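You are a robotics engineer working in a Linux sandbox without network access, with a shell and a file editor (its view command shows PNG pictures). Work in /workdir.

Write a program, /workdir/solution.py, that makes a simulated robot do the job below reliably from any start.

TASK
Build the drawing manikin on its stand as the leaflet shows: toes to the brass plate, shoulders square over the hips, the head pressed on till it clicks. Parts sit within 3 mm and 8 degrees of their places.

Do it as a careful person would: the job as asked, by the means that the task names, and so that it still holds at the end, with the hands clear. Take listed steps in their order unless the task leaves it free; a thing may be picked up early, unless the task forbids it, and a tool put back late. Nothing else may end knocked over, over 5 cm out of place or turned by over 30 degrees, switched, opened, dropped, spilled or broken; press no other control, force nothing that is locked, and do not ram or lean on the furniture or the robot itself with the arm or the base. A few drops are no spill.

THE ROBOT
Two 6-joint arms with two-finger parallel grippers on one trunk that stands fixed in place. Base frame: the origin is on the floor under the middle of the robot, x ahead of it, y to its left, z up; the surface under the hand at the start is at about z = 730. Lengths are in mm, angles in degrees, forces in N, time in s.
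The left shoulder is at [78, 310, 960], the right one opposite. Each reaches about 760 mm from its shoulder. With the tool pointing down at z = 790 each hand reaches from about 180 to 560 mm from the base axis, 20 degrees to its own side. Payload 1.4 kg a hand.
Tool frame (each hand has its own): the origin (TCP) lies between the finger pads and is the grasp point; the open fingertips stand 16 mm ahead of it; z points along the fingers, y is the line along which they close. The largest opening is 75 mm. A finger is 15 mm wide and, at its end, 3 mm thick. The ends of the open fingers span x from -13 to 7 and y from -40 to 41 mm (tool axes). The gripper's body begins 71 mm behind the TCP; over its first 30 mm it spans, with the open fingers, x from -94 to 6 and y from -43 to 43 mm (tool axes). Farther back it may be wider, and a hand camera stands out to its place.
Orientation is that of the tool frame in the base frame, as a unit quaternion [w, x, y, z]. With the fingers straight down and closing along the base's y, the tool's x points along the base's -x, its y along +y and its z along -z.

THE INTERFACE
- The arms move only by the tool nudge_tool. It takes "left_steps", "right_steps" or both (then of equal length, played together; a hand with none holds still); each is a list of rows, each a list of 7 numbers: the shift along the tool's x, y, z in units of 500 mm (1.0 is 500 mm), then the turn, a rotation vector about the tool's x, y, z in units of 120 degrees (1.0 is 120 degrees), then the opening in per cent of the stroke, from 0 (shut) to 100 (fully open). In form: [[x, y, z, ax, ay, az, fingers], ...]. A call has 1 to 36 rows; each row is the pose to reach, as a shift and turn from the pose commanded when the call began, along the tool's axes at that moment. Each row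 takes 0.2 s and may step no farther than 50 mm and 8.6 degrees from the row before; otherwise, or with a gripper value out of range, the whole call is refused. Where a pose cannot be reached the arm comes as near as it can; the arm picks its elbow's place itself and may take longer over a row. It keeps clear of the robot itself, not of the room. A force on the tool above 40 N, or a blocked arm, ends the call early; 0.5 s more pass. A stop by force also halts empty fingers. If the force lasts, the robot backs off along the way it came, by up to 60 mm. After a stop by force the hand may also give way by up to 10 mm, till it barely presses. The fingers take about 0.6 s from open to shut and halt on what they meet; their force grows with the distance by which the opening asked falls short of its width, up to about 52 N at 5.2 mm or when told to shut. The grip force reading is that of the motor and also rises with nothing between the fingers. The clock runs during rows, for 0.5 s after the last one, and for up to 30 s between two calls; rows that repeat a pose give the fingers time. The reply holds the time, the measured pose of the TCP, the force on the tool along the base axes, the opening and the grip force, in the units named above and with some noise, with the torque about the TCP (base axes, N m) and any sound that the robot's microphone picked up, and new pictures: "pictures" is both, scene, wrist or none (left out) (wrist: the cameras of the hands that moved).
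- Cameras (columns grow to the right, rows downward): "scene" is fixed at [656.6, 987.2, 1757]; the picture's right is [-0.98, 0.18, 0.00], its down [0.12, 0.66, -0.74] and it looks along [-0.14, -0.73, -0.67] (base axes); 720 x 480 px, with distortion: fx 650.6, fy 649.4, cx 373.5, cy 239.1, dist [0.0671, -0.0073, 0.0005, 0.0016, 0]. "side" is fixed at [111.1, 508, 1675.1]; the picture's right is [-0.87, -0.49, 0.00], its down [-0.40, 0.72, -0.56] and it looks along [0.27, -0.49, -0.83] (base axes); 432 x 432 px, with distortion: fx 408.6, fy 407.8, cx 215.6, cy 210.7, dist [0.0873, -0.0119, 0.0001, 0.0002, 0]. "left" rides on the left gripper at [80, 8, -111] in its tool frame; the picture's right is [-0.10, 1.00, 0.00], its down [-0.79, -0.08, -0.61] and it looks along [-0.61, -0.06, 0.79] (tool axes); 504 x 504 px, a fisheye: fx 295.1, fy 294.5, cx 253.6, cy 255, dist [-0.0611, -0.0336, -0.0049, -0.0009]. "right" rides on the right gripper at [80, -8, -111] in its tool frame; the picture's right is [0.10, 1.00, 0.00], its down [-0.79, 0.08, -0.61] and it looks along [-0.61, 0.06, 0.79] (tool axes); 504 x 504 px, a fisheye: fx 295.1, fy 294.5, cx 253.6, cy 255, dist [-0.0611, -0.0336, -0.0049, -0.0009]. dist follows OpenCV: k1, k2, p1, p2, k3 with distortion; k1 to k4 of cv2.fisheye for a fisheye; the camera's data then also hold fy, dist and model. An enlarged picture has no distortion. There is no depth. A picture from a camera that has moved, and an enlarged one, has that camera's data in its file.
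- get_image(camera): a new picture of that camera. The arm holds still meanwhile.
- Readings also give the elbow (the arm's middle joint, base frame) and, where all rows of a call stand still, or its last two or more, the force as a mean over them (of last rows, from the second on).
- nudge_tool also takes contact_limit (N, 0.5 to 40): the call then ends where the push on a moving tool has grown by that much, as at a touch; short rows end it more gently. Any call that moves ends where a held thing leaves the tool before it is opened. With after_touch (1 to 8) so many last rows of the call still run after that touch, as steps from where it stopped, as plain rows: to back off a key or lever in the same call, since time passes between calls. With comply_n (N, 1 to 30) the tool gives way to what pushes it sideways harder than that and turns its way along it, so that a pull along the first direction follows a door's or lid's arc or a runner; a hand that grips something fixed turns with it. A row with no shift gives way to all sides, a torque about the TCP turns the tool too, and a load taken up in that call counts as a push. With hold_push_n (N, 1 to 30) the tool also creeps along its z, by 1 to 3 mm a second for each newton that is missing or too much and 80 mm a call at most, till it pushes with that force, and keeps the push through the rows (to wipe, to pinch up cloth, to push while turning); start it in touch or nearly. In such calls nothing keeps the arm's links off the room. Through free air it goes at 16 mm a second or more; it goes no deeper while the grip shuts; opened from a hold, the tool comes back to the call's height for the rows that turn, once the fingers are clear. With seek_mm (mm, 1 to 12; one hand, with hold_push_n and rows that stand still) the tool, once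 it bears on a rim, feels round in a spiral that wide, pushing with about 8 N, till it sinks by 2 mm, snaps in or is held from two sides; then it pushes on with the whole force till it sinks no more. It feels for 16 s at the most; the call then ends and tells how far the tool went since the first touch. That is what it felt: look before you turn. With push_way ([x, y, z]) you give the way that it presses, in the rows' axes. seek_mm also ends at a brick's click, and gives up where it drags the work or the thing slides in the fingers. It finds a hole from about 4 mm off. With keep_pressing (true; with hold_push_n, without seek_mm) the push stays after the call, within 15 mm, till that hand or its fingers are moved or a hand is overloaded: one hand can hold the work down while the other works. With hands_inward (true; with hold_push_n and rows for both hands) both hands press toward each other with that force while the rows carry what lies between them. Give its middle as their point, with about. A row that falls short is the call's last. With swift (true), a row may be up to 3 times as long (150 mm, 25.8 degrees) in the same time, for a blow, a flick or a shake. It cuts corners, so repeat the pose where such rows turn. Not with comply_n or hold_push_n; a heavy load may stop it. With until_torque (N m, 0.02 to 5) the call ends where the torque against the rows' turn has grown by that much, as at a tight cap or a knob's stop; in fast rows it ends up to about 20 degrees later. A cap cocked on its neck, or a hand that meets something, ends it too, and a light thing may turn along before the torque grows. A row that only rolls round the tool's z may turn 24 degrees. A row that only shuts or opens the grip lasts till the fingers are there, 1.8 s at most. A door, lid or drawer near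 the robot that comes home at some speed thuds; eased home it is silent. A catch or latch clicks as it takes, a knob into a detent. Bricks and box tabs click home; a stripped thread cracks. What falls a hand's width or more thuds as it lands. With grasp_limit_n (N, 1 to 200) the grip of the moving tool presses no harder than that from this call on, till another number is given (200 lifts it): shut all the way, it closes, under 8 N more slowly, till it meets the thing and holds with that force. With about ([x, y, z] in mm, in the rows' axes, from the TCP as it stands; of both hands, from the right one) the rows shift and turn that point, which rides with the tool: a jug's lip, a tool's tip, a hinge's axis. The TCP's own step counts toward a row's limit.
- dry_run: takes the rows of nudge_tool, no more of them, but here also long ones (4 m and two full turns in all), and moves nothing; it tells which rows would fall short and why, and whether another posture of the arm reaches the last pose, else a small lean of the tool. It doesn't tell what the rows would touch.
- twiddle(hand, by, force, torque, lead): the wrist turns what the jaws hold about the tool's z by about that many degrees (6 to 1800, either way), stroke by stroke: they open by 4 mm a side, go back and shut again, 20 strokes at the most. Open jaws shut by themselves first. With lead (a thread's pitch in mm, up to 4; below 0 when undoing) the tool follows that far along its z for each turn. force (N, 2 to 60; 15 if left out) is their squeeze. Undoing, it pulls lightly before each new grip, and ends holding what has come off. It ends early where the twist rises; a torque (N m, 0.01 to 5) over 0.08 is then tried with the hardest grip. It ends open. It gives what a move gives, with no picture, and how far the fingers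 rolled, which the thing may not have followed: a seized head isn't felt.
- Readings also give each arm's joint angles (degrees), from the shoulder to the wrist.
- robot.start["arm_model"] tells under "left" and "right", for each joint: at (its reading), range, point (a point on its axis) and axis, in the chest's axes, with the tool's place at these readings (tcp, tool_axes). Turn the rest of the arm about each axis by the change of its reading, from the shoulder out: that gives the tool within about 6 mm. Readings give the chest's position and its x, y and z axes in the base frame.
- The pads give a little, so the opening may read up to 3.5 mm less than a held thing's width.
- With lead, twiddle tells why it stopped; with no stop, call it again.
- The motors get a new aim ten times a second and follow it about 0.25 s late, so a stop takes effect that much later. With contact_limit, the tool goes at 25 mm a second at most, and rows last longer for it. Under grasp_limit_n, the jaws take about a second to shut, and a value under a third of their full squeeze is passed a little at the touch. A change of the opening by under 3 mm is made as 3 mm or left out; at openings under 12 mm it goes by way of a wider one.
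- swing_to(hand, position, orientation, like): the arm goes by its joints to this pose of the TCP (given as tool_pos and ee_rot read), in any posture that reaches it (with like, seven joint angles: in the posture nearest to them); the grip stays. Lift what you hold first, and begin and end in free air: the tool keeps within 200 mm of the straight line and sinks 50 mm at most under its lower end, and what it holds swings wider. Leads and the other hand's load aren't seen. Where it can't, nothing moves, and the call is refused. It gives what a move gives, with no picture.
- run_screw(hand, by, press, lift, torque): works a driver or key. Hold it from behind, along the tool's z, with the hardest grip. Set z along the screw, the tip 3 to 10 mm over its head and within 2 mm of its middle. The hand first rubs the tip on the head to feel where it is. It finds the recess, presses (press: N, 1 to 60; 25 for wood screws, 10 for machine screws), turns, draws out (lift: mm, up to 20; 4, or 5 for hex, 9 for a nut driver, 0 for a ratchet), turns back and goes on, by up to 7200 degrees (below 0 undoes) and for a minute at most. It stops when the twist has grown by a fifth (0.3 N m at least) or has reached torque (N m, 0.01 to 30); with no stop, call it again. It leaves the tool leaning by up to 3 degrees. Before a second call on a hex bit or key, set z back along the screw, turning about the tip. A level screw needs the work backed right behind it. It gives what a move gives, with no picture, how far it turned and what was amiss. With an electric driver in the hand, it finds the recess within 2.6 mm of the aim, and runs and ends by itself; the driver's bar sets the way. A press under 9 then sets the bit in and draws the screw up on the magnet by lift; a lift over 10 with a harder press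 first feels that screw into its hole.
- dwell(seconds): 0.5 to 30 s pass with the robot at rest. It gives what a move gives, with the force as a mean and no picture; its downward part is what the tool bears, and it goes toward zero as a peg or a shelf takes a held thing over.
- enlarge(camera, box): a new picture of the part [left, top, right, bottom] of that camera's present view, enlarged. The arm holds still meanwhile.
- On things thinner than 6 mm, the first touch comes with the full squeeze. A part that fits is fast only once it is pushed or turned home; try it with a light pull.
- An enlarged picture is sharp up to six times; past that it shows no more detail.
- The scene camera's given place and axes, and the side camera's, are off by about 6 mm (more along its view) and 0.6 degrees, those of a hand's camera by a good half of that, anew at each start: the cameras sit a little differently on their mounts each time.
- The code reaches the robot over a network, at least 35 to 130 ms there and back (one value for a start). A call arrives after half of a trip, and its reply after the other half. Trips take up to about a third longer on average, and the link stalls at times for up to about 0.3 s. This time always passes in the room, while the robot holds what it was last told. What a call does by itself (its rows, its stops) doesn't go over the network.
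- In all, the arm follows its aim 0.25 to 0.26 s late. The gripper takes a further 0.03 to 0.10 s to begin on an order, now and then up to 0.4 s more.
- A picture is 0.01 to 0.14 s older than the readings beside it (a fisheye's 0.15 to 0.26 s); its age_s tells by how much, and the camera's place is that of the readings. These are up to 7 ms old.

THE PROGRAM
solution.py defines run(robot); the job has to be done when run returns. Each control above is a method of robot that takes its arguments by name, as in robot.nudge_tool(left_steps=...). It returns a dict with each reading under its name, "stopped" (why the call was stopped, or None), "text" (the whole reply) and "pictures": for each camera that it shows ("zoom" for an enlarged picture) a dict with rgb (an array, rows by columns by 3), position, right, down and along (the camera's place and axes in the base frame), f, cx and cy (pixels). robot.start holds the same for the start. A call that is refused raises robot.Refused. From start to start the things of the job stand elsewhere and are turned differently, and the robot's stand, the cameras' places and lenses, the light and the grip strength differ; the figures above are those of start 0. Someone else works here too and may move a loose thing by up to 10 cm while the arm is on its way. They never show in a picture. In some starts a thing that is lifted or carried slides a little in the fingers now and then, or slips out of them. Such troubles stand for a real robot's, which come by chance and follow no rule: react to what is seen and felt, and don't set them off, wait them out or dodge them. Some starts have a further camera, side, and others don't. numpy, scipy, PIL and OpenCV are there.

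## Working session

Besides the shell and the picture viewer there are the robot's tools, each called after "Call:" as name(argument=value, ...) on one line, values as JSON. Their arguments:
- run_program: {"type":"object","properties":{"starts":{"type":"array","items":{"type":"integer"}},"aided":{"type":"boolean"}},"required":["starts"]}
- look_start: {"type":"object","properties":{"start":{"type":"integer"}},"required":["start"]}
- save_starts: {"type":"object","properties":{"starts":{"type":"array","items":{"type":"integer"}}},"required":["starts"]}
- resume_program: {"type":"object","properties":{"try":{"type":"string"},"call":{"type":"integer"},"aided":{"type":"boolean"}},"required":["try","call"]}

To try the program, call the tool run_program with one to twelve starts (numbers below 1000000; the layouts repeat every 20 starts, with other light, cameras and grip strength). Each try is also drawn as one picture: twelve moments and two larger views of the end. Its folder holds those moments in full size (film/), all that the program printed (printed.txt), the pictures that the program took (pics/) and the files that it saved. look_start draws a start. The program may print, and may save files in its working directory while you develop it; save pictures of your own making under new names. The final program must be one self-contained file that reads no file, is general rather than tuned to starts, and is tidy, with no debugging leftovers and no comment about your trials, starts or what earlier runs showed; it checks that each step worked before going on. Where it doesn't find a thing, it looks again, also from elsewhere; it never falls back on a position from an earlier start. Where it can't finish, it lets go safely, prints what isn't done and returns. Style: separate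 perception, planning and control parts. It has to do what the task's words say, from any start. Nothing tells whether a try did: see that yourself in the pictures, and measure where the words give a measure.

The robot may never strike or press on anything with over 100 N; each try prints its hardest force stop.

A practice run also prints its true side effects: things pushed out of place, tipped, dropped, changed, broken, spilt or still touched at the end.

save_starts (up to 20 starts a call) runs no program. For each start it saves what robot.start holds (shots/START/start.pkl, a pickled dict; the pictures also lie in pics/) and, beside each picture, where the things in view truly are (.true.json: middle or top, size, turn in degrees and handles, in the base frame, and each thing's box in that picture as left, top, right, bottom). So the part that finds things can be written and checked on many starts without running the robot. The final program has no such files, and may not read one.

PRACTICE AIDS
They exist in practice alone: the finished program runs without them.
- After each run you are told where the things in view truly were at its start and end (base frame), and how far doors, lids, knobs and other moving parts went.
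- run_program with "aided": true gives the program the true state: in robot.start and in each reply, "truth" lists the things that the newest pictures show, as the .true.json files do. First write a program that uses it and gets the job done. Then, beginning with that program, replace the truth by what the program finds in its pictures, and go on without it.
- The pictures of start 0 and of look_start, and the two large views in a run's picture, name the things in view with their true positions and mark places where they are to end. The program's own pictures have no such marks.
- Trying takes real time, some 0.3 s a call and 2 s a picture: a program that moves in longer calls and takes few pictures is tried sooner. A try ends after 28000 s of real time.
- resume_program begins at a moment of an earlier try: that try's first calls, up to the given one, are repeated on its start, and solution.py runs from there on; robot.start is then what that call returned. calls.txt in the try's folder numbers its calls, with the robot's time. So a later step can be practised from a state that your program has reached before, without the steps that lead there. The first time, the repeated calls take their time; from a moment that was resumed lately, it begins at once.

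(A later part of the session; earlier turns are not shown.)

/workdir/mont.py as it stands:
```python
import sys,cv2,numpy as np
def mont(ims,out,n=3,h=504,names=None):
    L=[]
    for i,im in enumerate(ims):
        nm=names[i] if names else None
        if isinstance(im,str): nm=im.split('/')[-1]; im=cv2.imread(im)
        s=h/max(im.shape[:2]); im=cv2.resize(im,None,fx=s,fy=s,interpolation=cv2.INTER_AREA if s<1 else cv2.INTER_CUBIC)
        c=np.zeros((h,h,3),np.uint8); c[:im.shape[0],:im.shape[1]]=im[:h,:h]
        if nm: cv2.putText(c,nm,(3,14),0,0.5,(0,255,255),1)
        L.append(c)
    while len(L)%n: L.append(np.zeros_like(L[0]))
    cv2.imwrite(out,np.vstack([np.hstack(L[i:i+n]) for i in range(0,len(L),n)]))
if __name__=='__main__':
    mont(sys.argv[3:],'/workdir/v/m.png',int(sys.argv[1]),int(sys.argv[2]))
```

```bash
cd /workdir && cat src/h_job.py; cat build.sh devrun.py x9.py
```

```text
# ======================================================================================
# Control 2: looking, and the job step by step.
# ======================================================================================


def outline(*parts):
    return np.concatenate([apply(part.pose, part.shape.points) for part in parts])


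class Eyes:
    """Takes pictures with the hands' cameras and brings the world up to date with them."""

    def __init__(self, world, arms, slots):
        self.world, self.belief, self.arms, self.slots = world, world.belief, arms, slots

    def missing(self):
        """The kinds of which the leaflet needs more than have been found."""
        known = [part.kind for part in self.world.parts]
        needed = [slot.kind for slot in self.slots]
        return {kind for kind in needed if known.count(kind) < needed.count(kind)}

    def glance(self, hand):
        """A whole picture from one hand, which tells where that hand truly is."""
        view = self.arms[hand].picture()
        held = [each.held for each in self.world.hands]
        for stand in self.world.loose(STAND):
            if self.belief.doubt(stand, hand.camera)[:3].max() > 6:
                self.belief.fit([view], [stand])
        self.belief.fit([view], [part for part in self.world.parts if part not in held] + hand.fingers)
        return view

    def discover(self, hand):
        """Looks for the missing things from where the hand is."""
        view = self.glance(hand)
        for material, kinds in ((WALNUT, [STAND]), (WOOD, PARTS)):
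            if not self.missing() & set(kinds):
                continue
            search = Search(self.world, view)
            tried = []
            for guesses in sorted((search.guesses(kinds, pixel) for pixel in search.seeds(material)),
                                  key=lambda guesses: -guesses[0][0]):
                best, kind, rest = guesses[0]
                points = apply(self.world.board.pose @ rest, kind.shape.points)
                if (any(score > max(best - 0.2, 0.33) and each in self.missing() for score, each, _ in guesses)
                        and all(norm(points.mean(0) - place) > 22 for place in tried)):
                    tried.append(points.mean(0))
                    self.identify(hand, kinds, points)

    def identify(self, hand, kinds, points):
        """Tells from an enlarged picture what stands about these points, and takes it in if it is missing."""
        view = self.arms[hand].picture(points, margin=16)
        pixel = view.lens.project(apply(inv(hand.camera.pose), (points.min(0) + points.max(0)) / 2))
        found = recognise(self.world, view, kinds, pixel)
        if found and found[0] in self.missing():
            self.belief.fit([view], [self.world.add(*found, FOUND)])

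    def survey(self, hands, least=0):
        """Goes from lookout to lookout, to so many at least, until nothing is missing."""
        for count, (place, yaw, pitch) in enumerate(LOOKOUTS):
            for hand in hands:
                if count < least or self.missing():
                    lookout = frame(np.multiply(place, (1, hand.outward, 1))) @ attitude(yaw * hand.outward, pitch)
                    try:
                        self.arms[hand].travel(hand.solve(lookout, hand.home)[0])
                    except Trouble:
                        continue
                    self.discover(hand)
        for hand in hands:
            self.arms[hand].travel(hand.home)

    def measure(self, part, hands, doubt, around=np.zeros((0, 3))):
        """Finds a part anew in enlarged pictures, allowing for that much of an unseen motion, or else for more."""
        views = [self.arms[hand].picture(np.r_[outline(part), around]) for hand in hands]
        for hand in hands:
            self.belief.blur(hand.tool, TOOL_PLAY * 0.4)
        best, found = 0.4, None
        saved = self.belief.save()
        for scale in (1, 3, 8):
            self.belief.blur(part, part.unsure(doubt * scale))
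            score = self.belief.fit(views, self.world.parts)[part]
            if score > best + 0.08:
                best, found = score, self.belief.save()
            self.belief.restore(saved)
            if best > 0.82:
                break
        if found is None:
            raise Trouble(f"the {part.kind.name} is not where it was")
        self.belief.restore(found)

    def measure_at(self, slot, part, doubt):
        """Finds a part together with the top of what it is to rest on; tells its shift and turn from its place."""
        for other in self.slots[1:]:
            if other.part and other.part is not part:
                self.belief.blur(other.part, other.part.unsure(JOSTLED))
        below = apply(slot.target(), [(x, y, -45) for x in (-25, 25) for y in (-25, 25)])
        self.measure(part, self.world.hands, doubt, below)
        return slot.error(part)


class Builder:
    def __init__(self, robot):
        self.world = World(robot.start)
        self.belief = self.world.belief
        self.arms = {hand: Arm(robot, self.world, hand) for hand in self.world.hands}
        self.stand, self.slots = leaflet()
        self.eyes = Eyes(self.world, self.arms, [self.stand] + self.slots)
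        self.ways_out = {}
        self.part = None
        for hand in self.world.hands:
            self.belief.fit([hand.view(robot.start["pictures"][hand.side])], hand.fingers)

    # ---- Taking a part ----

    def fetch(self, slot):
        """Picks up a part for the slot; tells which hand holds it."""
        if not self.world.loose(slot.kind):
            self.eyes.survey(self.world.hands)
        if not self.world.loose(slot.kind):
            raise Trouble(f"no {slot.kind.name} is to be seen")
        place = origin(slot.ideal())
        self.part = min(self.world.loose(slot.kind), key=lambda part: norm(origin(part.pose) - place))
        hand, stance = plan_transfer(self.world, self.part, slot)
        self.pick(hand, self.part, stance)
        return hand

    def pick(self, hand, part, stance):
        arm = self.arms[hand]

        def grasp(share=0.0):
            return part.pose @ frame(stance.way * share) @ stance.grasp

        arm.grip(stance.opening)
        arm.travel(hand.solve(grasp(1), stance.joints)[0])
        self.eyes.glance(hand)
        self.eyes.measure(part, [hand], ON_BOARD * 2)
        self.ways_out[hand] = part.pose[:3, :3] @ stance.way
        arm.slide(grasp(0.25))
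        arm.slide(grasp(0.04), 6)
        arm.steady()
        for _ in range(4):
            self.eyes.measure(part, [hand], ON_BOARD * 0.5)
            excess = norm(origin(inv(grasp()) @ hand.tool.pose) / [2, 1.3, 2.5])
            if excess > 3.5:
                arm.slide(grasp(), 6)
                arm.steady()
            elif excess > 1:
                arm.creep(np.zeros(3), origin(between(grasp(), hand.tool.pose, 0.5 / excess)), across=0.4)
            if norm(origin(inv(grasp()) @ hand.tool.pose) / [2, 1.3, 2.5]) <= 1 and excess <= 3.5:
                break
        else:
            raise Trouble(f"the fingers do not come to stand around the {part.kind.name}")
        self.take_hold(hand, part, stance.width)
        del self.ways_out[hand]
        arm.slide(moved(Z, LIFT) @ hand.tool.pose)
        self.eyes.measure(part, [hand], IN_HAND)

    def take_hold(self, hand, part, width):
        arm = self.arms[hand]
        arm.grip(0, grasp_limit_n=20)
        if hand.width < EMPTY or abs(hand.width + 1 - width) > 5:
            raise Trouble(f"the fingers did not close on the {part.kind.name} as they should")
        arm.grip(0, grasp_limit_n=40)
        rest = inv(hand.tool.pose) @ part.pose
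        rest = moved(Y, -apply(rest, origin(inv(rest)) * Z)[1]) @ rest
        self.belief.hang(part, hand.tool, rest, part.unsure(IN_HAND))
        hand.held = part

    # ---- Putting it on ----

    def bring(self, hand, slot):
        """Carries the held part to over its pin, where the other hand watches it from the side."""
        part, other = hand.held, self.world.other(hand)
        spin, stance = plan_placing(self.world, hand, slot)
        self.belief.hang(part, hand.tool, inv(hand.tool.pose) @ part.pose @ turned(Z, -spin), part.unsure(IN_HAND))
        hover = hand.solve(hand.tool_for(slot.ideal(), slot.pin + HOVER), stance.joints)[0]
        spot = origin(slot.ideal() @ moved(Z, slot.pin))
        sight = spot - origin(hand.tool_for(slot.ideal(), slot.pin) @ hand.camera.rest)
        self.arms[other].travel(plan_watch(self.world, other, spot, sight, (hover, hand.width, hand.carried()),
                                           [part] + [below.part for below, _ in slot.seats]))
        self.eyes.glance(other)
        self.arms[hand].travel(hover)
        return stance

    def engage(self, hand, slot):
        """Lines the socket up with the pin and lowers it until the pin is in."""
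        arm, part = self.arms[hand], hand.held
        doubt = IN_HAND
        for _ in range(16):
            arm.steady()
            error = self.eyes.measure_at(slot, part, doubt)
            doubt = IN_HAND * 0.4
            target = slot.target()
            gap, aside, axis = error[2] - slot.pin, norm(error[:2]), target[:3, 2]
            self.ways_out[hand] = axis * (HOVER - gap)
            if gap < -1.2 and aside < 1.6:
                return
            if gap < 0.8 and aside > 1.1:
                arm.slide(moved(axis, 6 - gap) @ hand.tool.pose, 6)
            elif norm(origin(target) - origin(slot.ideal())) > 14:
                raise Trouble("the manikin is pushed aside")
            elif gap > 10 or aside > 4 or (gap > 0.8 and (norm(error[3:5]) > 2.5 or abs(error[5]) > 2)):
                arm.slide(hand.tool_for(target, slot.pin + 6), 6)
            else:
                goal = origin(target @ moved(Z, slot.pin + (1.8 if aside > 0.55 and gap > 0 else -3)))
                arm.creep(origin(inv(hand.tool.pose) @ part.pose), goal, axis)
        raise Trouble(f"the {slot.name} does not go onto its pin")

    def lower(self, hand, slot):
        """Slides the held part down its pin."""
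        for height in (0.5, -1.5, -3.5):
            self.arms[hand].slide(hand.tool_for(slot.ideal(), height), 4)
            error = self.eyes.measure_at(slot, hand.held, IN_HAND * 0.5)
            if error[2] < 1.5 and abs(error[5]) < 3:
                return

    def press_home(self, hand, slot):
        """Presses the held part down, harder and harder, until it clicks."""
        arm, part = self.arms[hand], hand.held
        place = slot.ideal()
        for force in (4, 8, 11, 13, 15, 16, 16):
            tool = hand.tool_for(place, origin(inv(place) @ part.pose)[2])
            text = arm.press(tool, origin(inv(hand.tool.pose) @ part.pose), -force * place[:3, 2])["text"]
            if "snap" in text or "click" in text:
                break
        arm.press(hand.tool.pose, np.zeros(3), np.zeros(3))
        arm.steady()
        self.eyes.measure_at(slot, part, IN_HAND)

    def let_go(self, hand, slot, stance):
        """Opens the fingers, and tells how far the part then is from its place."""
        part, carrier = hand.held, slot.carrier()
        height = max(slot.error(part)[2], 0)
        self.arms[hand].grip(stance.opening)
        hand.held = None
        self.ways_out[hand] = slot.ideal()[:3, :3] @ stance.way
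        rest = inv(carrier.pose) @ slot.target() @ moved(Z, min(height, 14) / 2)
        self.belief.hang(part, carrier, rest, part.unsure(LET_GO))
        return self.eyes.measure_at(slot, part, LET_GO * 0.5)

    def mount(self, hand, slot):
        part = hand.held
        stance = self.bring(hand, slot)
        self.engage(hand, slot)
        for again in range(3):
            if again:
                self.take_hold(hand, part, stance.width)
                self.eyes.measure_at(slot, part, IN_HAND)
            (self.press_home if slot.kind is HEAD else self.lower)(hand, slot)
            if sits(self.let_go(hand, slot, stance), 0.55):
                break
        slot.part = part
        self.part = None

    # ---- The job ----

    def withdraw(self):
        """Brings the hands back to their resting places."""
        for hand in list(self.ways_out):
            self.arms[hand].slide(frame(self.ways_out.pop(hand)) @ hand.tool.pose)
        for hand in sorted(self.world.hands, key=lambda hand: -origin(hand.tool.pose)[0]):
            if hand.held is None:
                self.arms[hand].travel(hand.home)

    def recover(self):
        """Keeps a part that is still in the fingers; one that is not will have to be found again."""
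        for hand, arm in self.arms.items():
            if hand.held:
                arm.grip(0)
                if hand.width < EMPTY:
                    hand.held = None
            if hand.held is None and arm.fingers == 0:
                arm.grip(min(hand.width + 22, STROKE))
        if self.part and not any(hand.held for hand in self.world.hands):
            self.world.forget(self.part)
            self.part = None
        self.withdraw()

    def fill(self, slot):
        for attempt in range(5):
            try:
                if attempt:
                    self.recover()
                if slot.part is None:
                    holder = next((hand for hand in self.world.hands if hand.held), None)
                    self.mount(holder or self.fetch(slot), slot)
                self.withdraw()
                return
            except Trouble as trouble:
                print(f"{slot.name}: {trouble}")
        raise Trouble(f"the {slot.name} could not be put on")

    def build(self):
        self.eyes.survey(self.world.hands, least=4)
        if STAND in self.eyes.missing():
            raise Trouble("the stand is not to be seen")
        self.stand.part = self.world.loose(STAND)[0]
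        self.world.fence()
        for slot in self.slots:
            self.fill(slot)


def run(robot):
    builder = Builder(robot)
    try:
        builder.build()
    except Trouble as trouble:
        print(f"Stopped: {trouble}.")
#!/bin/bash
# usage: build.sh experiment.py
cd /workdir; cat src/*.py devlib.py devrun.py "$@" > solution.py; python3 -m py_compile solution.py
import pickle,time,os,traceback,builtins
np.set_printoptions(precision=2,suppress=True,linewidth=250)
DEV=dict(n=0,world=None,t=0,W=[],L=[],t0=time.time())
def log(*a):
    with open('log.txt','a') as f: builtins.print(*a,file=f)
_fit=Belief.fit; _view=Hand.view; _take=Arm.take; _winit=World.__init__
def winit(self,start): DEV['world']=self; _winit(self,start)
World.__init__=winit
def view(self,picture):
    v=_view(self,picture); v.picture=picture; v.side=self.side; return v
Hand.view=view
def take(self,reply):
    DEV['last']=reply; DEV['t']=reply.get('time_s',DEV.get('t')); s=self.hand.side
    if reply.get('stopped'): log('   STOPPED',DEV['t'],reply['stopped'])
    for l in reply.get('text','').splitlines():
        if not l.strip().startswith(('left','right','time_s','chest','head pan','stops so')): log('   TEXT',DEV['t'],l[:250])
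    r=_take(self,reply)
    DEV['W'].append((DEV['t'],s,self.hand.joints,self.hand.pull,reply[s+'_wrist_force'],reply[s+'_ft_torque'],self.hand.width))
    return r
Arm.take=take
def fit(self,views,wanted,*a,**k):
    if DEV.get('quiet'): return _fit(self,views,wanted,*a,**k)
    n=DEV['n']=DEV['n']+1; self.found=None
    os.makedirs('d',exist_ok=True)
    pics=[dict(v.picture,rgb=cv2.imencode('.png',v.picture['rgb'])[1],side=v.side) for v in views]
    before=devstate(DEV['world']); idx=[self.nodes.index(w) for w in wanted]
    m=_fit(self,views,wanted,*a,**k)
    pickle.dump((before,idx,pics,devstate(DEV['world'])),open(f'd/{n:03d}.pkl','wb'))
    cv2.imwrite(f'd/{n:03d}.jpg',np.hstack([overlay(v,self.found,1.5) for v in views]),[cv2.IMWRITE_JPEG_QUALITY,85])
    DEV['m']=m
    log(f"      fit {n} t={DEV.get('t')}",' '.join(f"{getattr(getattr(b,'kind',0),'name','f')}:{x:.2f}" for b,x in m.items() if x>.15))
    return m
Belief.fit=fit
def devstate(W):
    B=W.belief; ix=lambda n:None if n is None or n not in B.nodes else B.nodes.index(n)
    return dict(state=B.state.copy(),spread=B.spread.astype(np.float32),nodes=[(ix(n.parent),n.rest,n.span,getattr(getattr(n,'kind',0),'name',None),getattr(n,'joints',None),n.pose) for n in B.nodes],hands=[(h.width,ix(h.held),h.grey) for h in W.hands],back=W.back,span=W.span,pegs=W.pegs)
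class Spy:
    def __init__(s,r): s.r=r; s.start=r.start; s.Refused=r.Refused
    def __getattr__(s,n):
        f=getattr(s.r,n)
        def g(**k):
            t=time.time(); r=f(**k); e=DEV.setdefault('T',{}).setdefault(n,[0,0]); e[0]+=1; e[1]+=time.time()-t; DEV['calls']=DEV.get('calls',0)+1
            if r.get('truth'): DEV['truth']=r['truth']
            return r
        return g
def truth(part):
    t=DEV.get('truth') or []
    if isinstance(t,dict): t=t.get('things',t)
    t=[x for x in t if x['name'].endswith('manikin '+part.kind.name)]
    if not t: return ''
    x=min(t,key=lambda x:norm(x['centre']-apply(part.pose,part.shape.middle))); return (x['centre'],x['yaw'],x['tilt'])
def wrapm(cls,name,fmt):
    f=getattr(cls,name,None)
    if f is None: return
    def g(self,*a,**k):
        try: r=f(self,*a,**k)
        except Exception as e:
            log(f'  !{name}',type(e).__name__,e); raise
        log(f'  {name}',f"t={DEV['t']} c={DEV.get('calls')}",*fmt(self,r,*a,**k)); return r
    setattr(cls,name,g)
F=lambda h:DEV['last'][h.side+'_wrist_force']
def savew(): pickle.dump((DEV['W'],DEV['L']),open('W.pkl','wb'))
wrapm(Eyes,'measure_at',lambda s,r,slot,part,*a:(slot.name,r,'gap',round(r[2]-slot.pin,1),'m',round(DEV['m'][part],2),'lean',(origin(slot.target())-origin(slot.ideal())).round(1),'own',s.belief.state[part.span].round(1),truth(part)))
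wrapm(Builder,'take_hold',lambda s,r,h,part,w:(h.side,'width',h.width,w,DEV['last'][h.side+'_finger_force']))
wrapm(Builder,'pick',lambda s,r,h,part,st:(angles(st.grasp),'off',origin(inv(st.grasp)@inv(part.pose)@h.tool.pose),'inhand',s.belief.state[part.span],'m',round(DEV['m'][part],2),truth(part)))
wrapm(Builder,'bring',lambda s,r,h,slot:(angles(r.grasp),round(r.cost,1),h.joints.round(0),'watch',angles(s.world.other(h).tool.pose)))
wrapm(Builder,'fill',lambda s,r,slot:('=====',slot.name,'real',round(time.time()-DEV['t0']),'cpu',round(time.process_time()),savew()))
for n in ('fetch','mount','recover','engage','lower'): wrapm(Builder,n,lambda *a,**k:())
wrapm(Eyes,'survey',lambda s,r,*a,**k:([k.name for k in s.missing()],'board',origin(s.world.board.pose)[2].round(1),[(p.kind.name,*origin(p.pose).round().astype(int)[:2].tolist(),round(heading(p.pose))) for p in s.world.parts if p.parent is s.world.board]))
wrapm(Eyes,'identify',lambda s,r,h,kinds,pts:(pts.mean(0).round(),' '.join(f'{k.name}:{x:.2f}' for x,k,_ in DEV['g'][:3]),len(s.world.parts)))
_guesses=Search.guesses
def guesses(self,*a,**k): DEV['g']=_guesses(self,*a,**k); return DEV['g']
Search.guesses=guesses
wrapm(Arm,'creep',lambda s,r,p,g,*a,**k:(g-apply(s.hand.tool.pose,p),))
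wrapm(Arm,'press',lambda s,r,t,p,f:(f,F(s.hand),r[s.hand.side+'_ft_torque'],apply(s.hand.tool.pose,p),s.hand.pull))
_follow=Arm.follow
def follow(self,postures,spacing=26):
    j0=self.hand.joints; lead=self.lead.copy(); r=_follow(self,postures,spacing)
    DEV['L'].append((DEV['t'],self.hand.side,j0,np.array(postures),self.hand.joints,lead,spacing,False,self.hand.linkage.load(self.hand.joints)))
    return r
Arm.follow=follow
wrapm(Builder,'let_go',lambda s,r,h,slot,*a:('IDEAL',slot.name,[(x.name[:7],twist(inv(x.ideal())@(x.part or s.part).pose).round(1).tolist()) for x in s.slots if x is slot or (x.part and x.name in('hips','chest'))]))
_regain=Arm.regain
def regain(self,reply):
    log('   STOPPED',reply['time_s'],reply['stopped'],reply[self.hand.side+'_gripper_width'],[l for l in reply['text'].splitlines() if 'heard' in l]); return _regain(self,reply)
Arm.regain=regain
_rec=recognise
def recognise(*a,**k):
    DEV['quiet']=1; r=_rec(*a,**k); DEV['quiet']=0; return r
_run=run
def run(robot):
    try: _run(Spy(robot))
    except Exception: print(traceback.format_exc()[-600:]); log(traceback.format_exc())
    savew()
```

```bash
cd /workdir && cat devlib.py dev.py t15.py t2.py; ls runs | tail -20; cat x10.py
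```

```text
PLACES=[(SHIN,555,136),(THIGH,555,199),(UPPER_ARM,455,136),(FOREARM,455,201),(HAND,455,266),(HIPS,555,276),(WAIST,373,171),(SHIN,555,-94),(THIGH,555,-157),(UPPER_ARM,455,-94),(FOREARM,455,-159),(HAND,455,-224),(CHEST,555,-264),(HEAD,373,-129),(STAND,520,21)]
def overlay(view,found,scale=2,gain=1.3):
    im=cv2.resize(np.clip(view.rgb[:,:,::-1]*gain,0,255).astype(np.uint8),None,fx=scale,fy=scale,interpolation=cv2.INTER_CUBIC)
    for c in found:
        if c.view is not view: continue
        uv=c.motion()[0]
        for u,cl,off in zip(uv,c.clear,c.offset):
            col=(0,0,255) if cl<.3 else (0,255,255) if abs(off)>1.5 else (0,255,0)
            cv2.circle(im,tuple(np.round(((u+.5)*scale-.5)*8).astype(int)),9,col,-1,cv2.LINE_AA,3)
    return im
def known(W):
    W.board.rest=moved(Z,742); W.belief.fade(W.board,[0,0,2,0,0,0])
    for k,x,y in PLACES: W.add(k,frame((x,y,0)),2*ON_BOARD)
    W.back=625; W.span=(-320,330)
    return W.parts
def angles(T):
    z=T[:3,2]; return round(np.degrees(np.arctan2(z[1],z[0]))),round(np.degrees(np.arccos(-z[2])))
FOUNDC=[]
_match=match
def match(found): FOUNDC.extend(found); return _match(found)
_fit0=Belief.fit
def _fit1(self,*a,**k):
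    FOUNDC.clear(); r=_fit0(self,*a,**k); self.found=list(FOUNDC); return r
Belief.fit=_fit1
import glob,pickle,os,sys,json,time,copy
for f in sorted(glob.glob('/workdir/src/*.py')): exec(compile(open(f).read(),f,'exec'))
from mont import mont
np.set_printoptions(precision=2,suppress=True,linewidth=200)
exec(open('/workdir/devlib.py').read())
KINDS={k.name:k for k in (STAND,SHIN,THIGH,HIPS,WAIST,CHEST,HEAD,UPPER_ARM,FOREARM,HAND)}
_starts={}
def load(f,after=True):
    before,idx,pics,aft=pickle.load(open(f,'rb')); S=aft if after else before
    sf=os.path.dirname(f)+'/../start.pkl'
    if not os.path.exists(sf): sf=f"shots/{int(f.split('_start')[1].split('/')[0])%20}/start.pkl"
    if sf not in _starts: _starts[sf]=pickle.load(open(sf,'rb'))
    W=World(_starts[sf]); B=W.belief
    for n in S['nodes'][len(B.nodes):]:
        p=Part(KINDS[n[3]],None,n[1]); B.nodes.append(p); W.parts.append(p)
    for node,n in zip(B.nodes,S['nodes']):
        node.parent=None if n[0] is None else B.nodes[n[0]]; node.rest=n[1]; node.span=n[2]
        if n[4] is not None: node.joints=n[4]
    B.state=S['state'].copy(); B.spread=S['spread'].astype(float); B.refresh()
    for h,(w,held,g) in zip(W.hands,S['hands']): h.width=w; h.held=None if held is None else B.nodes[held]; h.grey=g
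    W.pegs=S.get('pegs',W.pegs); W.back=S['back']; W.span=S.get('span',(-320,330))
    V=[]
    for p in pics:
        p=dict(p,rgb=cv2.imdecode(p['rgb'],1)); v=W.hands[p['side']=='right'].view(p); v.side=p['side']; V.append(v)
    return W,V,[B.nodes[i] for i in idx]
exec(open('dev.py').read())
_f=Belief.fit; LOG=[]
def ff(self,v,w,*a): r=_f(self,v,w,*a); LOG.append((w[0].kind.name,round(heading(w[0].pose)),round(r[w[0]],2))); return r
Belief.fit=ff
_g=Search.guesses
def gg(s,*a): global G; G=_g(s,*a); return G
Search.guesses=gg
for f in sorted(glob.glob(sys.argv[1])):
    W,V,w=load(f,False); v=V[0]
    if v.lens.fisheye is not None: continue
    p=w[0]; px=v.lens.project(apply(inv(v.camera.pose)@p.pose,p.shape.middle)); W.forget(p); LOG.clear()
    k,x,y=min(PLACES,key=lambda q:norm(origin(p.pose)[:2]-q[1:]))
    if len(sys.argv)>2 and k.name not in sys.argv[2].split(','): continue
    r=recognise(W,v,[STAND] if p.kind is STAND else PARTS,px)
    print(f[9:-4],k.name,'->',r and r[0].name,'|',' '.join(f'{n}@{y}:{g[0]:.2f}+{m}' for (n,y,m),g in zip(LOG,G)))
exec(open('dev.py').read())
st=pickle.load(open('shots/1/start.pkl','rb'))
W=World(st); P=known(W); B=W.belief; W.fence()
for h in W.hands: h.wrist.joints=h.home
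B.refresh(); stand,slots=leaflet(); stand.part=P[-1]
for slot in slots:
    goal=slot.ideal(); part=min(W.loose(slot.kind),key=lambda p:norm(origin(p.pose)-origin(goal)))
    t=time.time()
    try:
        h,pick=plan_transfer(W,part,slot)
        B.hang(part,h.tool,inv(pick.grasp),part.unsure(IN_HAND)); h.held=part; h.width=pick.width-1; spin,place=plan_placing(W,h,slot); h.held=None; h.width=75
        print(part.kind.name,h.side,'pick',angles(pick.grasp),origin(pick.grasp).round(0),pick.opening,pick.way.round(0),round(pick.cost,1),pick.joints.round(0),'\n     place',angles(place.grasp),place.opening,place.way.round(0),round(place.cost,1),place.joints.round(0),round(time.time()-t,1))
        t=time.time(); o=W.other(h); spot=origin(goal@moved(Z,slot.pin)); cam=origin(goal@place.grasp@h.camera.rest)
        q=plan_watch(W,o,spot,spot-cam,(place.joints,30,np.zeros((0,3))),[part]+[b.part for b,_ in slot.seats]); T=o.tool_at(q)
        print('     watch',angles(T),round(norm(origin(T@o.camera.rest)-spot)),'cross',round(np.degrees(np.arccos(unit(spot-cam)@unit(spot-origin(T@o.camera.rest))))),q.round(0),round(time.time()-t,1))
    except Trouble as e: print(part.kind.name,e)
    c=slot.carrier(); B.hang(part,c,inv(c.pose)@goal,part.unsure(LET_GO)); slot.part=part
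020_start10
020_start11
020_start12
020_start13
020_start14
020_start15
020_start16
020_start17
020_start18
020_start7
020_start8
020_start9
021_start0
022_start0
023_start0
023_start7
024_start0
025_start0
025_start11
025_start7
def run(robot):
    robot=Spy(robot); W=World(robot.start); rng=np.random.default_rng(int(abs(robot.start['left_tool_pos'][0])))
    for h in W.hands[:1]:
      a=Arm(robot,W,h); a.follow([h.home])
      for q0 in ([12,13.5,62,45,78,34],[33,28,48,50,90,0]):
        q0=np.array(q0,float)
        for i in range(6):
          d=rng.normal(0,1.3,3)+[0,0,-2.5]
          for v,(a.HOLD,a.GAIN,lim) in enumerate(((0,.5,.3),(1,.8,.3),(1,.8,.45))):
            a.CREEP_PULL=np.array([0.33, 1.1, lim, 0.8, 0.5, 0.5])
            a.follow([q0+[0,-3,4,0,0,0]]); a.follow([q0+rng.uniform(-1,1,6)]); a.steady()
            g=origin(h.tool.pose)+d; t=DEV['t']; c=DEV['calls']
            a.creep(np.zeros(3),g); log('RES',int(q0[2]),v,*(g-origin(h.tool.pose)).round(2),round(DEV['t']-t),DEV['calls']-c)
    savew()
```

```bash
cd /workdir && for s in 7 8 9 10 11 12 13 14 15 16 17 18; do echo "== $s"; cat runs/020_start$s/printed.txt | head -12; done; grep -v "fit " runs/020_start8/log.txt | cut -c1-220 | head -120
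```

```text
== 7
right hand: the right hand does not go onto its pin
left hand: the right hand cannot set the hand down as it holds it
left hand: the right hand cannot set the hand down as it holds it
left hand: the right hand cannot set the hand down as it holds it
left hand: the right hand cannot set the hand down as it holds it
left hand: the right hand cannot set the hand down as it holds it
Stopped: the left hand could not be put on.
== 8
waist: the fingers do not come to stand around the waist
== 9
right shin: no hand can take the shin to its place
== 10
== 11
right shin: no hand can take the shin to its place
left hand: the left hand does not go onto its pin
left hand: the left hand does not go onto its pin
left hand: the left hand does not go onto its pin
left hand: the right arm was stopped: stopped in row 30 (right hand): the held thing left the tool; the commanded pose is now the measured one
left hand: no hand is to be seen
Stopped: the left hand could not be put on.
== 12
right shin: no hand can take the shin to its place
== 13
hips: the left arm was stopped: stopped in row 8 (left hand): the held thing left the tool; the commanded pose is now the measured one
waist: the waist is not where it was
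head: the right arm was stopped: stopped in row 5 (right hand): the arm was blocked; the commanded pose is now the measured one
head: the manikin is pushed aside
head: the manikin is pushed aside
head: the manikin is pushed aside
head: the head does not go onto its pin
Stopped: the head could not be put on.
== 14
head: the right hand cannot set the head down as it holds it
head: the right hand cannot set the head down as it holds it
head: the right hand cannot set the head down as it holds it
head: the right hand cannot set the head down as it holds it
head: the right hand cannot set the head down as it holds it
Stopped: the head could not be put on.
== 15
right shin: no hand can take the shin to its place
== 16
head: the right arm was stopped: stopped in row 5 (right hand): the arm was blocked; the commanded pose is now the measured one
head: the manikin is pushed aside
head: the manikin is pushed aside
head: the manikin is pushed aside
head: the manikin is pushed aside
Stopped: the head could not be put on.
== 17
head: the right arm was stopped: stopped in row 5 (right hand): the arm was blocked; the commanded pose is now the measured one
head: the right arm was stopped: stopped in row 5 (right hand): the arm was blocked; the commanded pose is now the measured one
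head: the head does not go onto its pin
head: the right arm was stopped: stopped in row 4 (right hand): the force on the tool passed its limit at 44 N (the readings are from after the stop); the commanded pose is now the measured one
head: the right arm was stopped: stopped in row 4 (right hand): the force on the tool passed its limit at 56 N (the readings are from after the stop); the commanded pose is now the measured one
Stopped: the head could not be put on.
== 18
right hand: the right hand does not go onto its pin
right hand: the right hand does not go onto its pin
right hand: the right hand does not go onto its pin
right hand: the left arm was stopped: stopped in row 1 (left hand): the held thing left the tool; the commanded pose is now the measured one
right hand: no hand can take the hand to its place
Stopped: the right hand could not be put on.
  identify t=3.8 c=3 [518.  20. 758.] stand:0.72 stand:0.62 1
  identify t=3.8 c=4 [374. 166. 751.] waist:0.87 head:0.52 hand:0.43 2
  identify t=3.8 c=5 [548. 123. 789.] shin:0.80 shin:0.70 upper arm:0.55 3
  identify t=3.8 c=6 [456. 192. 760.] forearm:0.78 hand:0.76 hand:0.68 4
  identify t=3.8 c=7 [559. 263. 766.] hips:0.82 hips:0.59 chest:0.33 5
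  identify t=3.8 c=8 [461. 257. 761.] hand:0.80 hand:0.75 forearm:0.51 6
  identify t=3.8 c=9 [455. 127. 785.] upper arm:0.80 hand:0.55 hand:0.52 7
  identify t=3.8 c=10 [558. 186. 803.] thigh:0.79 waist:0.47 shin:0.43 8
  identify t=3.8 c=11 [ 445. -103.  785.] upper arm:0.78 hand:0.42 forearm:0.38 9
  identify t=13.4 c=14 [ 376. -136.  766.] head:0.78 waist:0.48 hand:0.42 10
  identify t=13.4 c=15 [ 456. -233.  760.] hand:0.84 hand:0.78 forearm:0.49 11
  identify t=13.4 c=16 [ 553. -104.  788.] shin:0.87 shin:0.72 thigh:0.48 12
  identify t=13.4 c=17 [ 556. -274.  793.] chest:0.80 chest:0.49 hips:0.35 13
  identify t=13.4 c=18 [ 558. -167.  803.] thigh:0.84 waist:0.47 head:0.41 14
  identify t=13.4 c=19 [ 457. -167.  761.] forearm:0.76 hand:0.72 hand:0.65 15
  survey t=40.7 c=33 [] board 739.8 [('stand', 527, 22, 0), ('waist', 380, 171, 0), ('shin', 562, 137, 0), ('forearm', 462, 202, 0), ('hips', 560, 278, 0), ('hand', 461, 267, 2), ('upper arm', 463, 136, 0), ('thigh', 562
  creep t=103.2 c=49 [ 0.2  -0.24  0.18]
  take_hold t=107.6 c=51 left width 20.5 22 35.8
  pick t=110.0 c=53 (-15, 50) off [-0.86 -0.41  0.5 ] inhand [-1.59  0.03  0.21 -0.62  0.52  0.88] m 0.94 ([544.0, 136.0, 830.0], -90.0, 1)
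  fetch t=110.0 c=53
  bring t=117.8 c=56 (-14, 50) 0.6 [ 34.  33. 104.  -5. 105.   8.] watch (75, 49)
  measure_at t=118.6 c=59 right shin [-6.4  -1.51 26.93  0.4  -0.17 -0.91] gap 12.9 m 0.96 lean [0. 0. 0.] own [ 0.6 -0.2 -0.1 -0.2 -0.6  0.3] ([502.0, 37.0, 841.0], -91.0, 1)
  measure_at t=121.6 c=63 right shin [ 0.99 -0.58 21.52 -0.16  0.04 -0.03] gap 7.5 m 0.99 lean [0. 0. 0.] own [ 0.4 -0.4 -0.3 -0.2 -0.5  0.2] ([510.0, 38.0, 835.0], -90.0, 0)
  creep t=237.4 c=83 [-0.06  0.18  0.09]
  measure_at t=238.2 c=86 right shin [ 0.12 -0.12 15.64 -0.    0.28 -0.44] gap 1.6 m 0.99 lean [0. 0. 0.] own [ 0.6 -0.6 -0.2 -0.5 -0.6 -0.2] ([509.0, 39.0, 830.0], -90.0, 0)
  creep t=336.9 c=105 [0.11 0.02 0.11]
  measure_at t=337.7 c=108 right shin [ 0.05 -0.16 10.98  0.1   0.52 -0.49] gap -3.0 m 0.98 lean [0. 0. 0.] own [ 0.7 -0.9 -0.2 -0.7 -0.6 -0.2] ([509.0, 39.0, 825.0], -90.0, 0)
  engage t=337.7 c=108
  measure_at t=340.0 c=111 right shin [ 0.07  0.11  2.15  0.14  0.15 -0.94] gap -11.8 m 0.88 lean [0. 0. 0.] own [ 0.7 -0.8  0.5 -0.7 -0.4 -1.2] ([509.0, 39.0, 815.0], -90.0, 0)
  measure_at t=341.9 c=114 right shin [ 0.12 -0.04  0.36 -0.17 -0.32  0.42] gap -13.6 m 0.92 lean [0. 0. 0.] own [ 0.4 -0.9 -0.2 -0.7 -0.5 -0.6] ([509.0, 39.0, 814.0], -89.0, 1)
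  lower t=341.9 c=114
  measure_at t=344.0 c=117 right shin [-0.08  0.05  0.06  0.04  0.33  0.69] gap -13.9 m 0.95 lean [0. 0. 0.] own [-0.1  0.1 -0.1  0.   0.3  0.7] ([509.0, 39.0, 814.0], -89.0, 0)
  let_go t=344.0 c=117 IDEAL right shin [('right s', [-0.1, 0.1, 0.1, 0.0, 0.3, 0.7])]
  mount t=344.0 c=117
  fill t=355.2 c=120 ===== right shin real 291 cpu 25 None
  creep t=401.6 c=133 [ 0.09  0.02 -0.2 ]
  take_hold t=406.0 c=135 right width 20.5 22 36.8
  pick t=408.4 c=137 (75, 42) off [ 0.59 -0.15 -0.5 ] inhand [-0.05 -0.09  0.26 -0.33 -0.04 -0.4 ] m 0.99 ([544.0, -94.0, 833.0], -90.0, 0)
  fetch t=408.4 c=137
  bring t=416.5 c=140 (75, 42) 0.6 [ 25.  48.  69.  35.  57. -41.] watch (-15, 62)
  measure_at t=417.3 c=143 left shin [-0.99  3.8  34.15  0.18  0.31  2.94] gap 20.2 m 0.98 lean [0. 0. 0.] own [-0.1  0.4 -0.1  0.   0.2  2.8] ([508.0, 6.0, 848.0], -89.0, 0)
  measure_at t=420.4 c=147 left shin [-0.61 -0.62 17.93 -0.22  0.55 -2.76] gap 3.9 m 0.94 lean [0. 0. 0.] own [-0.3  0.4 -0.  -0.   0.3  0.3] ([509.0, 3.0, 832.0], -93.0, 0)
  measure_at t=423.4 c=151 left shin [-0.59 -1.21 20.62 -0.24  0.04  0.38] gap 6.6 m 0.98 lean [0. 0. 0.] own [-0.1  0.3 -0.  -0.   0.2  0.7] ([509.0, 1.0, 835.0], -90.0, 0)
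  creep t=552.4 c=173 [ 0.17 -0.12 -0.23]
  measure_at t=553.2 c=176 left shin [-0.13  0.11 15.72 -0.57  0.2   0.67] gap 1.7 m 0.94 lean [0. 0. 0.] own [-0.1  0.1 -0.1 -0.3  0.3  0.8] ([509.0, 3.0, 830.0], -90.0, 1)
  creep t=627.2 c=188 [ 0.39 -0.37 -0.05]
  measure_at t=628.0 c=191 left shin [-0.17 -0.08 11.15 -0.71  0.25  0.65] gap -2.9 m 0.95 lean [0. 0. 0.] own [-0.1 -0.  -0.1 -0.2  0.2  0.8] ([509.0, 3.0, 825.0], -90.0, 1)
  engage t=628.0 c=191
  measure_at t=630.3 c=194 left shin [ 0.07  0.11 -0.19 -0.08 -0.04  0.07] gap -14.2 m 0.88 lean [0. 0. 0.] own [ 0.1 -0.1 -0.3 -0.4 -0.1  1. ] ([509.0, 3.0, 814.0], -90.0, 0)
  lower t=630.3 c=194
  measure_at t=632.3 c=197 left shin [ 0.07  0.11 -0.33 -0.16  0.02  0.08] gap -14.3 m 0.91 lean [0. 0. 0.] own [ 0.1  0.1 -0.3 -0.2  0.   0.1] ([509.0, 3.0, 814.0], -90.0, 0)
  let_go t=632.3 c=197 IDEAL left shin [('left sh', [0.1, 0.1, -0.3, -0.2, 0.0, 0.1])]
  mount t=632.3 c=197
  fill t=644.4 c=200 ===== left shin real 480 cpu 37 None
  creep t=724.4 c=219 [ 0.28 -0.6  -0.3 ]
  take_hold t=728.8 c=221 left width 25.1 27 35.9
  pick t=731.2 c=223 (-15, 50) off [-0.76 -0.37 -0.89] inhand [ 0.25 -0.26  0.08 -0.68 -0.08  0.  ] m 1.0 ([553.0, 199.0, 825.0], -90.0, 1)
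  fetch t=731.2 c=223
  bring t=739.8 c=226 (-45, 50) 0.3 [ 27.  26.  94.  12.  77. -16.] watch (45, 62)
  measure_at t=740.6 c=229 right thigh [-3.8   2.63 29.1   1.3   1.27  0.  ] gap 15.1 m 0.94 lean [ 0.2 -0.1 -0.3] own [-0.5  0.4 -0.1  0.6  0.5  0. ] ([517.0, 40.0, 925.0], -119.0, 2)
  measure_at t=743.8 c=233 right thigh [-1.06 -1.13 20.56 -0.1   0.31  0.  ] gap 6.6 m 0.96 lean [ 0.3 -0.  -0.3] own [-0.6  0.6  0.   0.5  0.5  0. ] ([519.0, 38.0, 917.0], -119.0, 0)
  creep t=859.3 c=252 [-0.07 -0.16  0.05]
  measure_at t=860.1 c=255 right thigh [ 0.15  0.05 16.01  0.19  0.35  0.  ] gap 2.0 m 0.93 lean [ 0.3 -0.2 -0.3] own [-0.4  0.3  0.   0.6  0.3  0. ] ([520.0, 39.0, 912.0], -119.0, 0)
  creep t=963.0 c=272 [-0.16 -0.24  0.33]
  measure_at t=963.8 c=275 right thigh [-0.14  0.09 10.77  0.47  0.79  0.  ] gap -3.2 m 0.95 lean [ 0.4 -0.1 -0.3] own [-0.3  0.3 -0.   0.5  0.3  0. ] ([521.0, 39.0, 907.0], -119.0, 1)
  engage t=963.8 c=275
  measure_at t=966.3 c=278 right thigh [-0.1  -0.01  3.49  0.28 -1.01  0.  ] gap -10.5 m 0.88 lean [ 1.2  0.2 -0.2] own [-0.2  0.2  0.   0.6  0.2  0. ] ([521.0, 39.0, 899.0], -120.0, 0)
  measure_at t=968.4 c=281 right thigh [ 0.01 -0.01  0.42 -0.24 -1.06  0.  ] gap -13.6 m 0.91 lean [ 1.  -0.3 -0.2] own [-0.2  0.4  0.   0.6  0.2  0. ] ([520.0, 39.0, 896.0], -120.0, 1)
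  lower t=968.4 c=281
  measure_at t=970.5 c=284 right thigh [-0.05 -0.02  0.29  0.09 -0.12  0.  ] gap -13.7 m 0.94 lean [ 0.4 -0.3 -0.2] own [-0.  -0.   0.1  0.1 -0.1  0. ] ([520.0, 39.0, 896.0], -120.0, 0)
  let_go t=970.5 c=284 IDEAL right thigh [('right t', [0.3, -0.4, 0.1, 0.1, 0.1, 0.6])]
  mount t=970.5 c=284
  fill t=981.3 c=287 ===== right thigh real 678 cpu 45 None
  creep t=1051.3 c=305 [ 0.13  0.25 -0.07]
  take_hold t=1055.7 c=307 right width 25.1 27 36.0
  pick t=1058.1 c=309 (15, 50) off [-0.1  -0.13 -1.55] inhand [ 1.08  0.11  0.11 -0.23 -0.52  0.  ] m 1.0 ([553.0, -158.0, 826.0], -90.0, 0)
  fetch t=1058.1 c=309
  bring t=1067.8 c=312 (75, 50) 0.7 [ 24.  41.  69.  36.  51. -38.] watch (-15, 62)
  measure_at t=1068.6 c=315 left thigh [-4.3  -0.15 33.65 -1.13  0.24  0.  ] gap 19.7 m 0.97 lean [ 0.3 -0.2 -0.1] own [-0.2 -0.8  0.1 -1.   0.3  0. ] ([516.0, 4.0, 930.0], -30.0, 1)
  measure_at t=1071.7 c=319 left thigh [-1.42 -1.8  18.04 -0.28  0.27  0.  ] gap 4.0 m 0.89 lean [-0.1 -0.4 -0.1] own [-0.2 -1.2  0.1 -1.   0.2  0. ] ([518.0, 1.0, 914.0], -30.0, 0)
  creep t=1145.7 c=331 [ 0.27 -0.14  0.43]
  measure_at t=1146.5 c=334 left thigh [-0.47  0.42 15.55 -0.21  0.14  0.  ] gap 1.6 m 0.87 lean [ 0.  -0.3 -0.1] own [-0.2 -0.8  0.1 -1.   0.2  0. ] ([520.0, 3.0, 912.0], -30.0, 0)
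  creep t=1154.4 c=336 [-0.12 -0.13 -0.36]
  measure_at t=1155.2 c=339 left thigh [ 0.21  0.04 15.92 -0.19  0.09  0.  ] gap 1.9 m 0.88 lean [-0.1 -0.3 -0.2] own [-0.1 -0.8  0.  -1.   0.2  0. ] ([520.0, 3.0, 912.0], -30.0, 0)
  creep t=1230.8 c=352 [0.09 0.07 0.35]
  measure_at t=1231.6 c=355 left thigh [ 0.23  0.06 10.98 -0.38  0.37  0.  ] gap -3.0 m 0.89 lean [-0.1 -0.3 -0.2] own [-0.1 -0.7  0.1 -1.   0.1  0. ] ([520.0, 3.0, 907.0], -30.0, 1)
  engage t=1231.6 c=355
  measure_at t=1233.9 c=358 left thigh [ 0.44  0.1   0.91 -0.01 -0.1   0.  ] gap -13.1 m 0.93 lean [-0.3  0.1 -0.3] own [ 0.  -0.5  0.2 -1.   0.1  0. ] ([520.0, 3.0, 897.0], -30.0, 0)
  lower t=1233.9 c=358
  measure_at t=1236.1 c=361 left thigh [0.41 0.12 0.6  0.32 0.17 0.  ] gap -13.4 m 0.9 lean [-0.2 -0.1 -0.3] own [0.4 0.1 0.1 0.3 0.2 0. ] ([520.0, 3.0, 896.0], -30.0, 0)
  let_go t=1236.1 c=361 IDEAL left thigh [('left th', [0.2, 0.0, 0.3, 0.4, 0.2, 0.6])]
  mount t=1236.1 c=361
  fill t=1247.6 c=364 ===== left thigh real 833 cpu 55 None
  take_hold t=1268.2 c=377 left width 60.8 63 36.5
  pick t=1270.6 c=379 (0, 50) off [ 0.77 -0.32 -0.83] inhand [ 0.28  0.37 -0.07 -0.06 -0.1   0.88] m 1.0 ([554.0, 276.0, 813.0], -90.0, 1)
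  fetch t=1270.6 c=379
  bring t=1281.6 c=382 (-1, 50) 1.7 [ 39.  29.  77.  30. 117.  22.] watch (74, 49)
  measure_at t=1282.4 c=385 hips [-2.79 -2.55 32.25  0.78  0.7  -1.22] gap 18.2 m 0.95 lean [ 0.2 -0.   0.2] own [ 0.5 -0.1 -0.2  0.   0.2  0.2] ([517.0, 18.0, 996.0], -92.0, 1)
  measure_at t=1285.6 c=389 hips [ 0.36  0.39 19.52 -0.06 -0.02 -0.01] gap 5.5 m 0.96 lean [0.  0.3 0.2] own [ 0.5 -0.1 -0.1  0.   0.1  0.3] ([520.0, 21.0, 983.0], -91.0, 0)
  creep t=1424.5 c=412 [0.41 0.31 0.19]
  measure_at t=1425.3 c=415 hips [ 0.19  0.08 10.73  0.47  0.6  -0.39] gap -3.3 m 0.97 lean [-0.3  0.3  0.1] own [ 0.6 -0.1 -0.1 -0.  -0.1  0.1] ([520.0, 21.0, 974.0], -91.0, 1)
  engage t=1425.3 c=415
  measure_at t=1427.5 c=418 hips [ 0.39 -0.09  0.57 -0.26 -0.11 -0.27] gap -13.4 m 0.97 lean [-0.3  0.3  0.1] own [ 0.5 -0.1 -0.1 -0.1 -0.2  0.1] ([520.0, 21.0, 964.0], -90.0, 0)
  lower t=1427.5 c=418
  measure_at t=1429.6 c=421 hips [ 0.38 -0.08  0.15 -0.13 -0.21 -0.42] gap -13.9 m 0.98 lean [-0.4  0.4  0.1] own [ 0.2 -0.  -0.1 -0.1 -0.2 -0.3] ([520.0, 21.0, 963.0], -90.0, 0)
  let_go t=1429.6 c=421 IDEAL hips [('hips', [-0.0, 0.3, 0.3, -0.1, -0.2, 0.0])]
  mount t=1429.6 c=421
  fill t=1442.5 c=424 ===== hips real 1004 cpu 62 None
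  creep t=1467.7 c=435 [ 0.81  0.06 -1.34]
  creep t=1475.7 c=438 [ 2.34 -0.59  0.47]
  creep t=1483.7 c=441 [ 4.46 -2.49  1.24]
  !pick Trouble the fingers do not come to stand around the waist
  !fetch Trouble the fingers do not come to stand around the waist
  recover t=1495.2 c=447
  identify t=1497.6 c=450 [377. 169. 750.] waist:0.90 head:0.54 hand:0.44 15
  survey t=1503.0 c=452 [] board 740.9 [('stand', 525, 20, 0), ('forearm', 459, 200, 0), ('hand', 458, 265, 1), ('upper arm', 459, 135, 0), ('upper arm', 461, -95, 0), ('head', 379, -130, 0), ('hand', 461, -225, 0), ('ch
  creep t=1526.5 c=462 [ 1.7  -1.06 -0.1 ]
  take_hold t=1531.2 c=464 left width 28.5 32 36.4
  pick t=1533.6 c=466 (-30, 50) off [ 1.01 -1.12 -3.82] inhand [ 1.32  0.29 -0.96  0.59  2.19  0.  ] m 0.74 ([375.0, 171.0, 788.0], -96.0, 1)
  fetch t=1533.6 c=466
```

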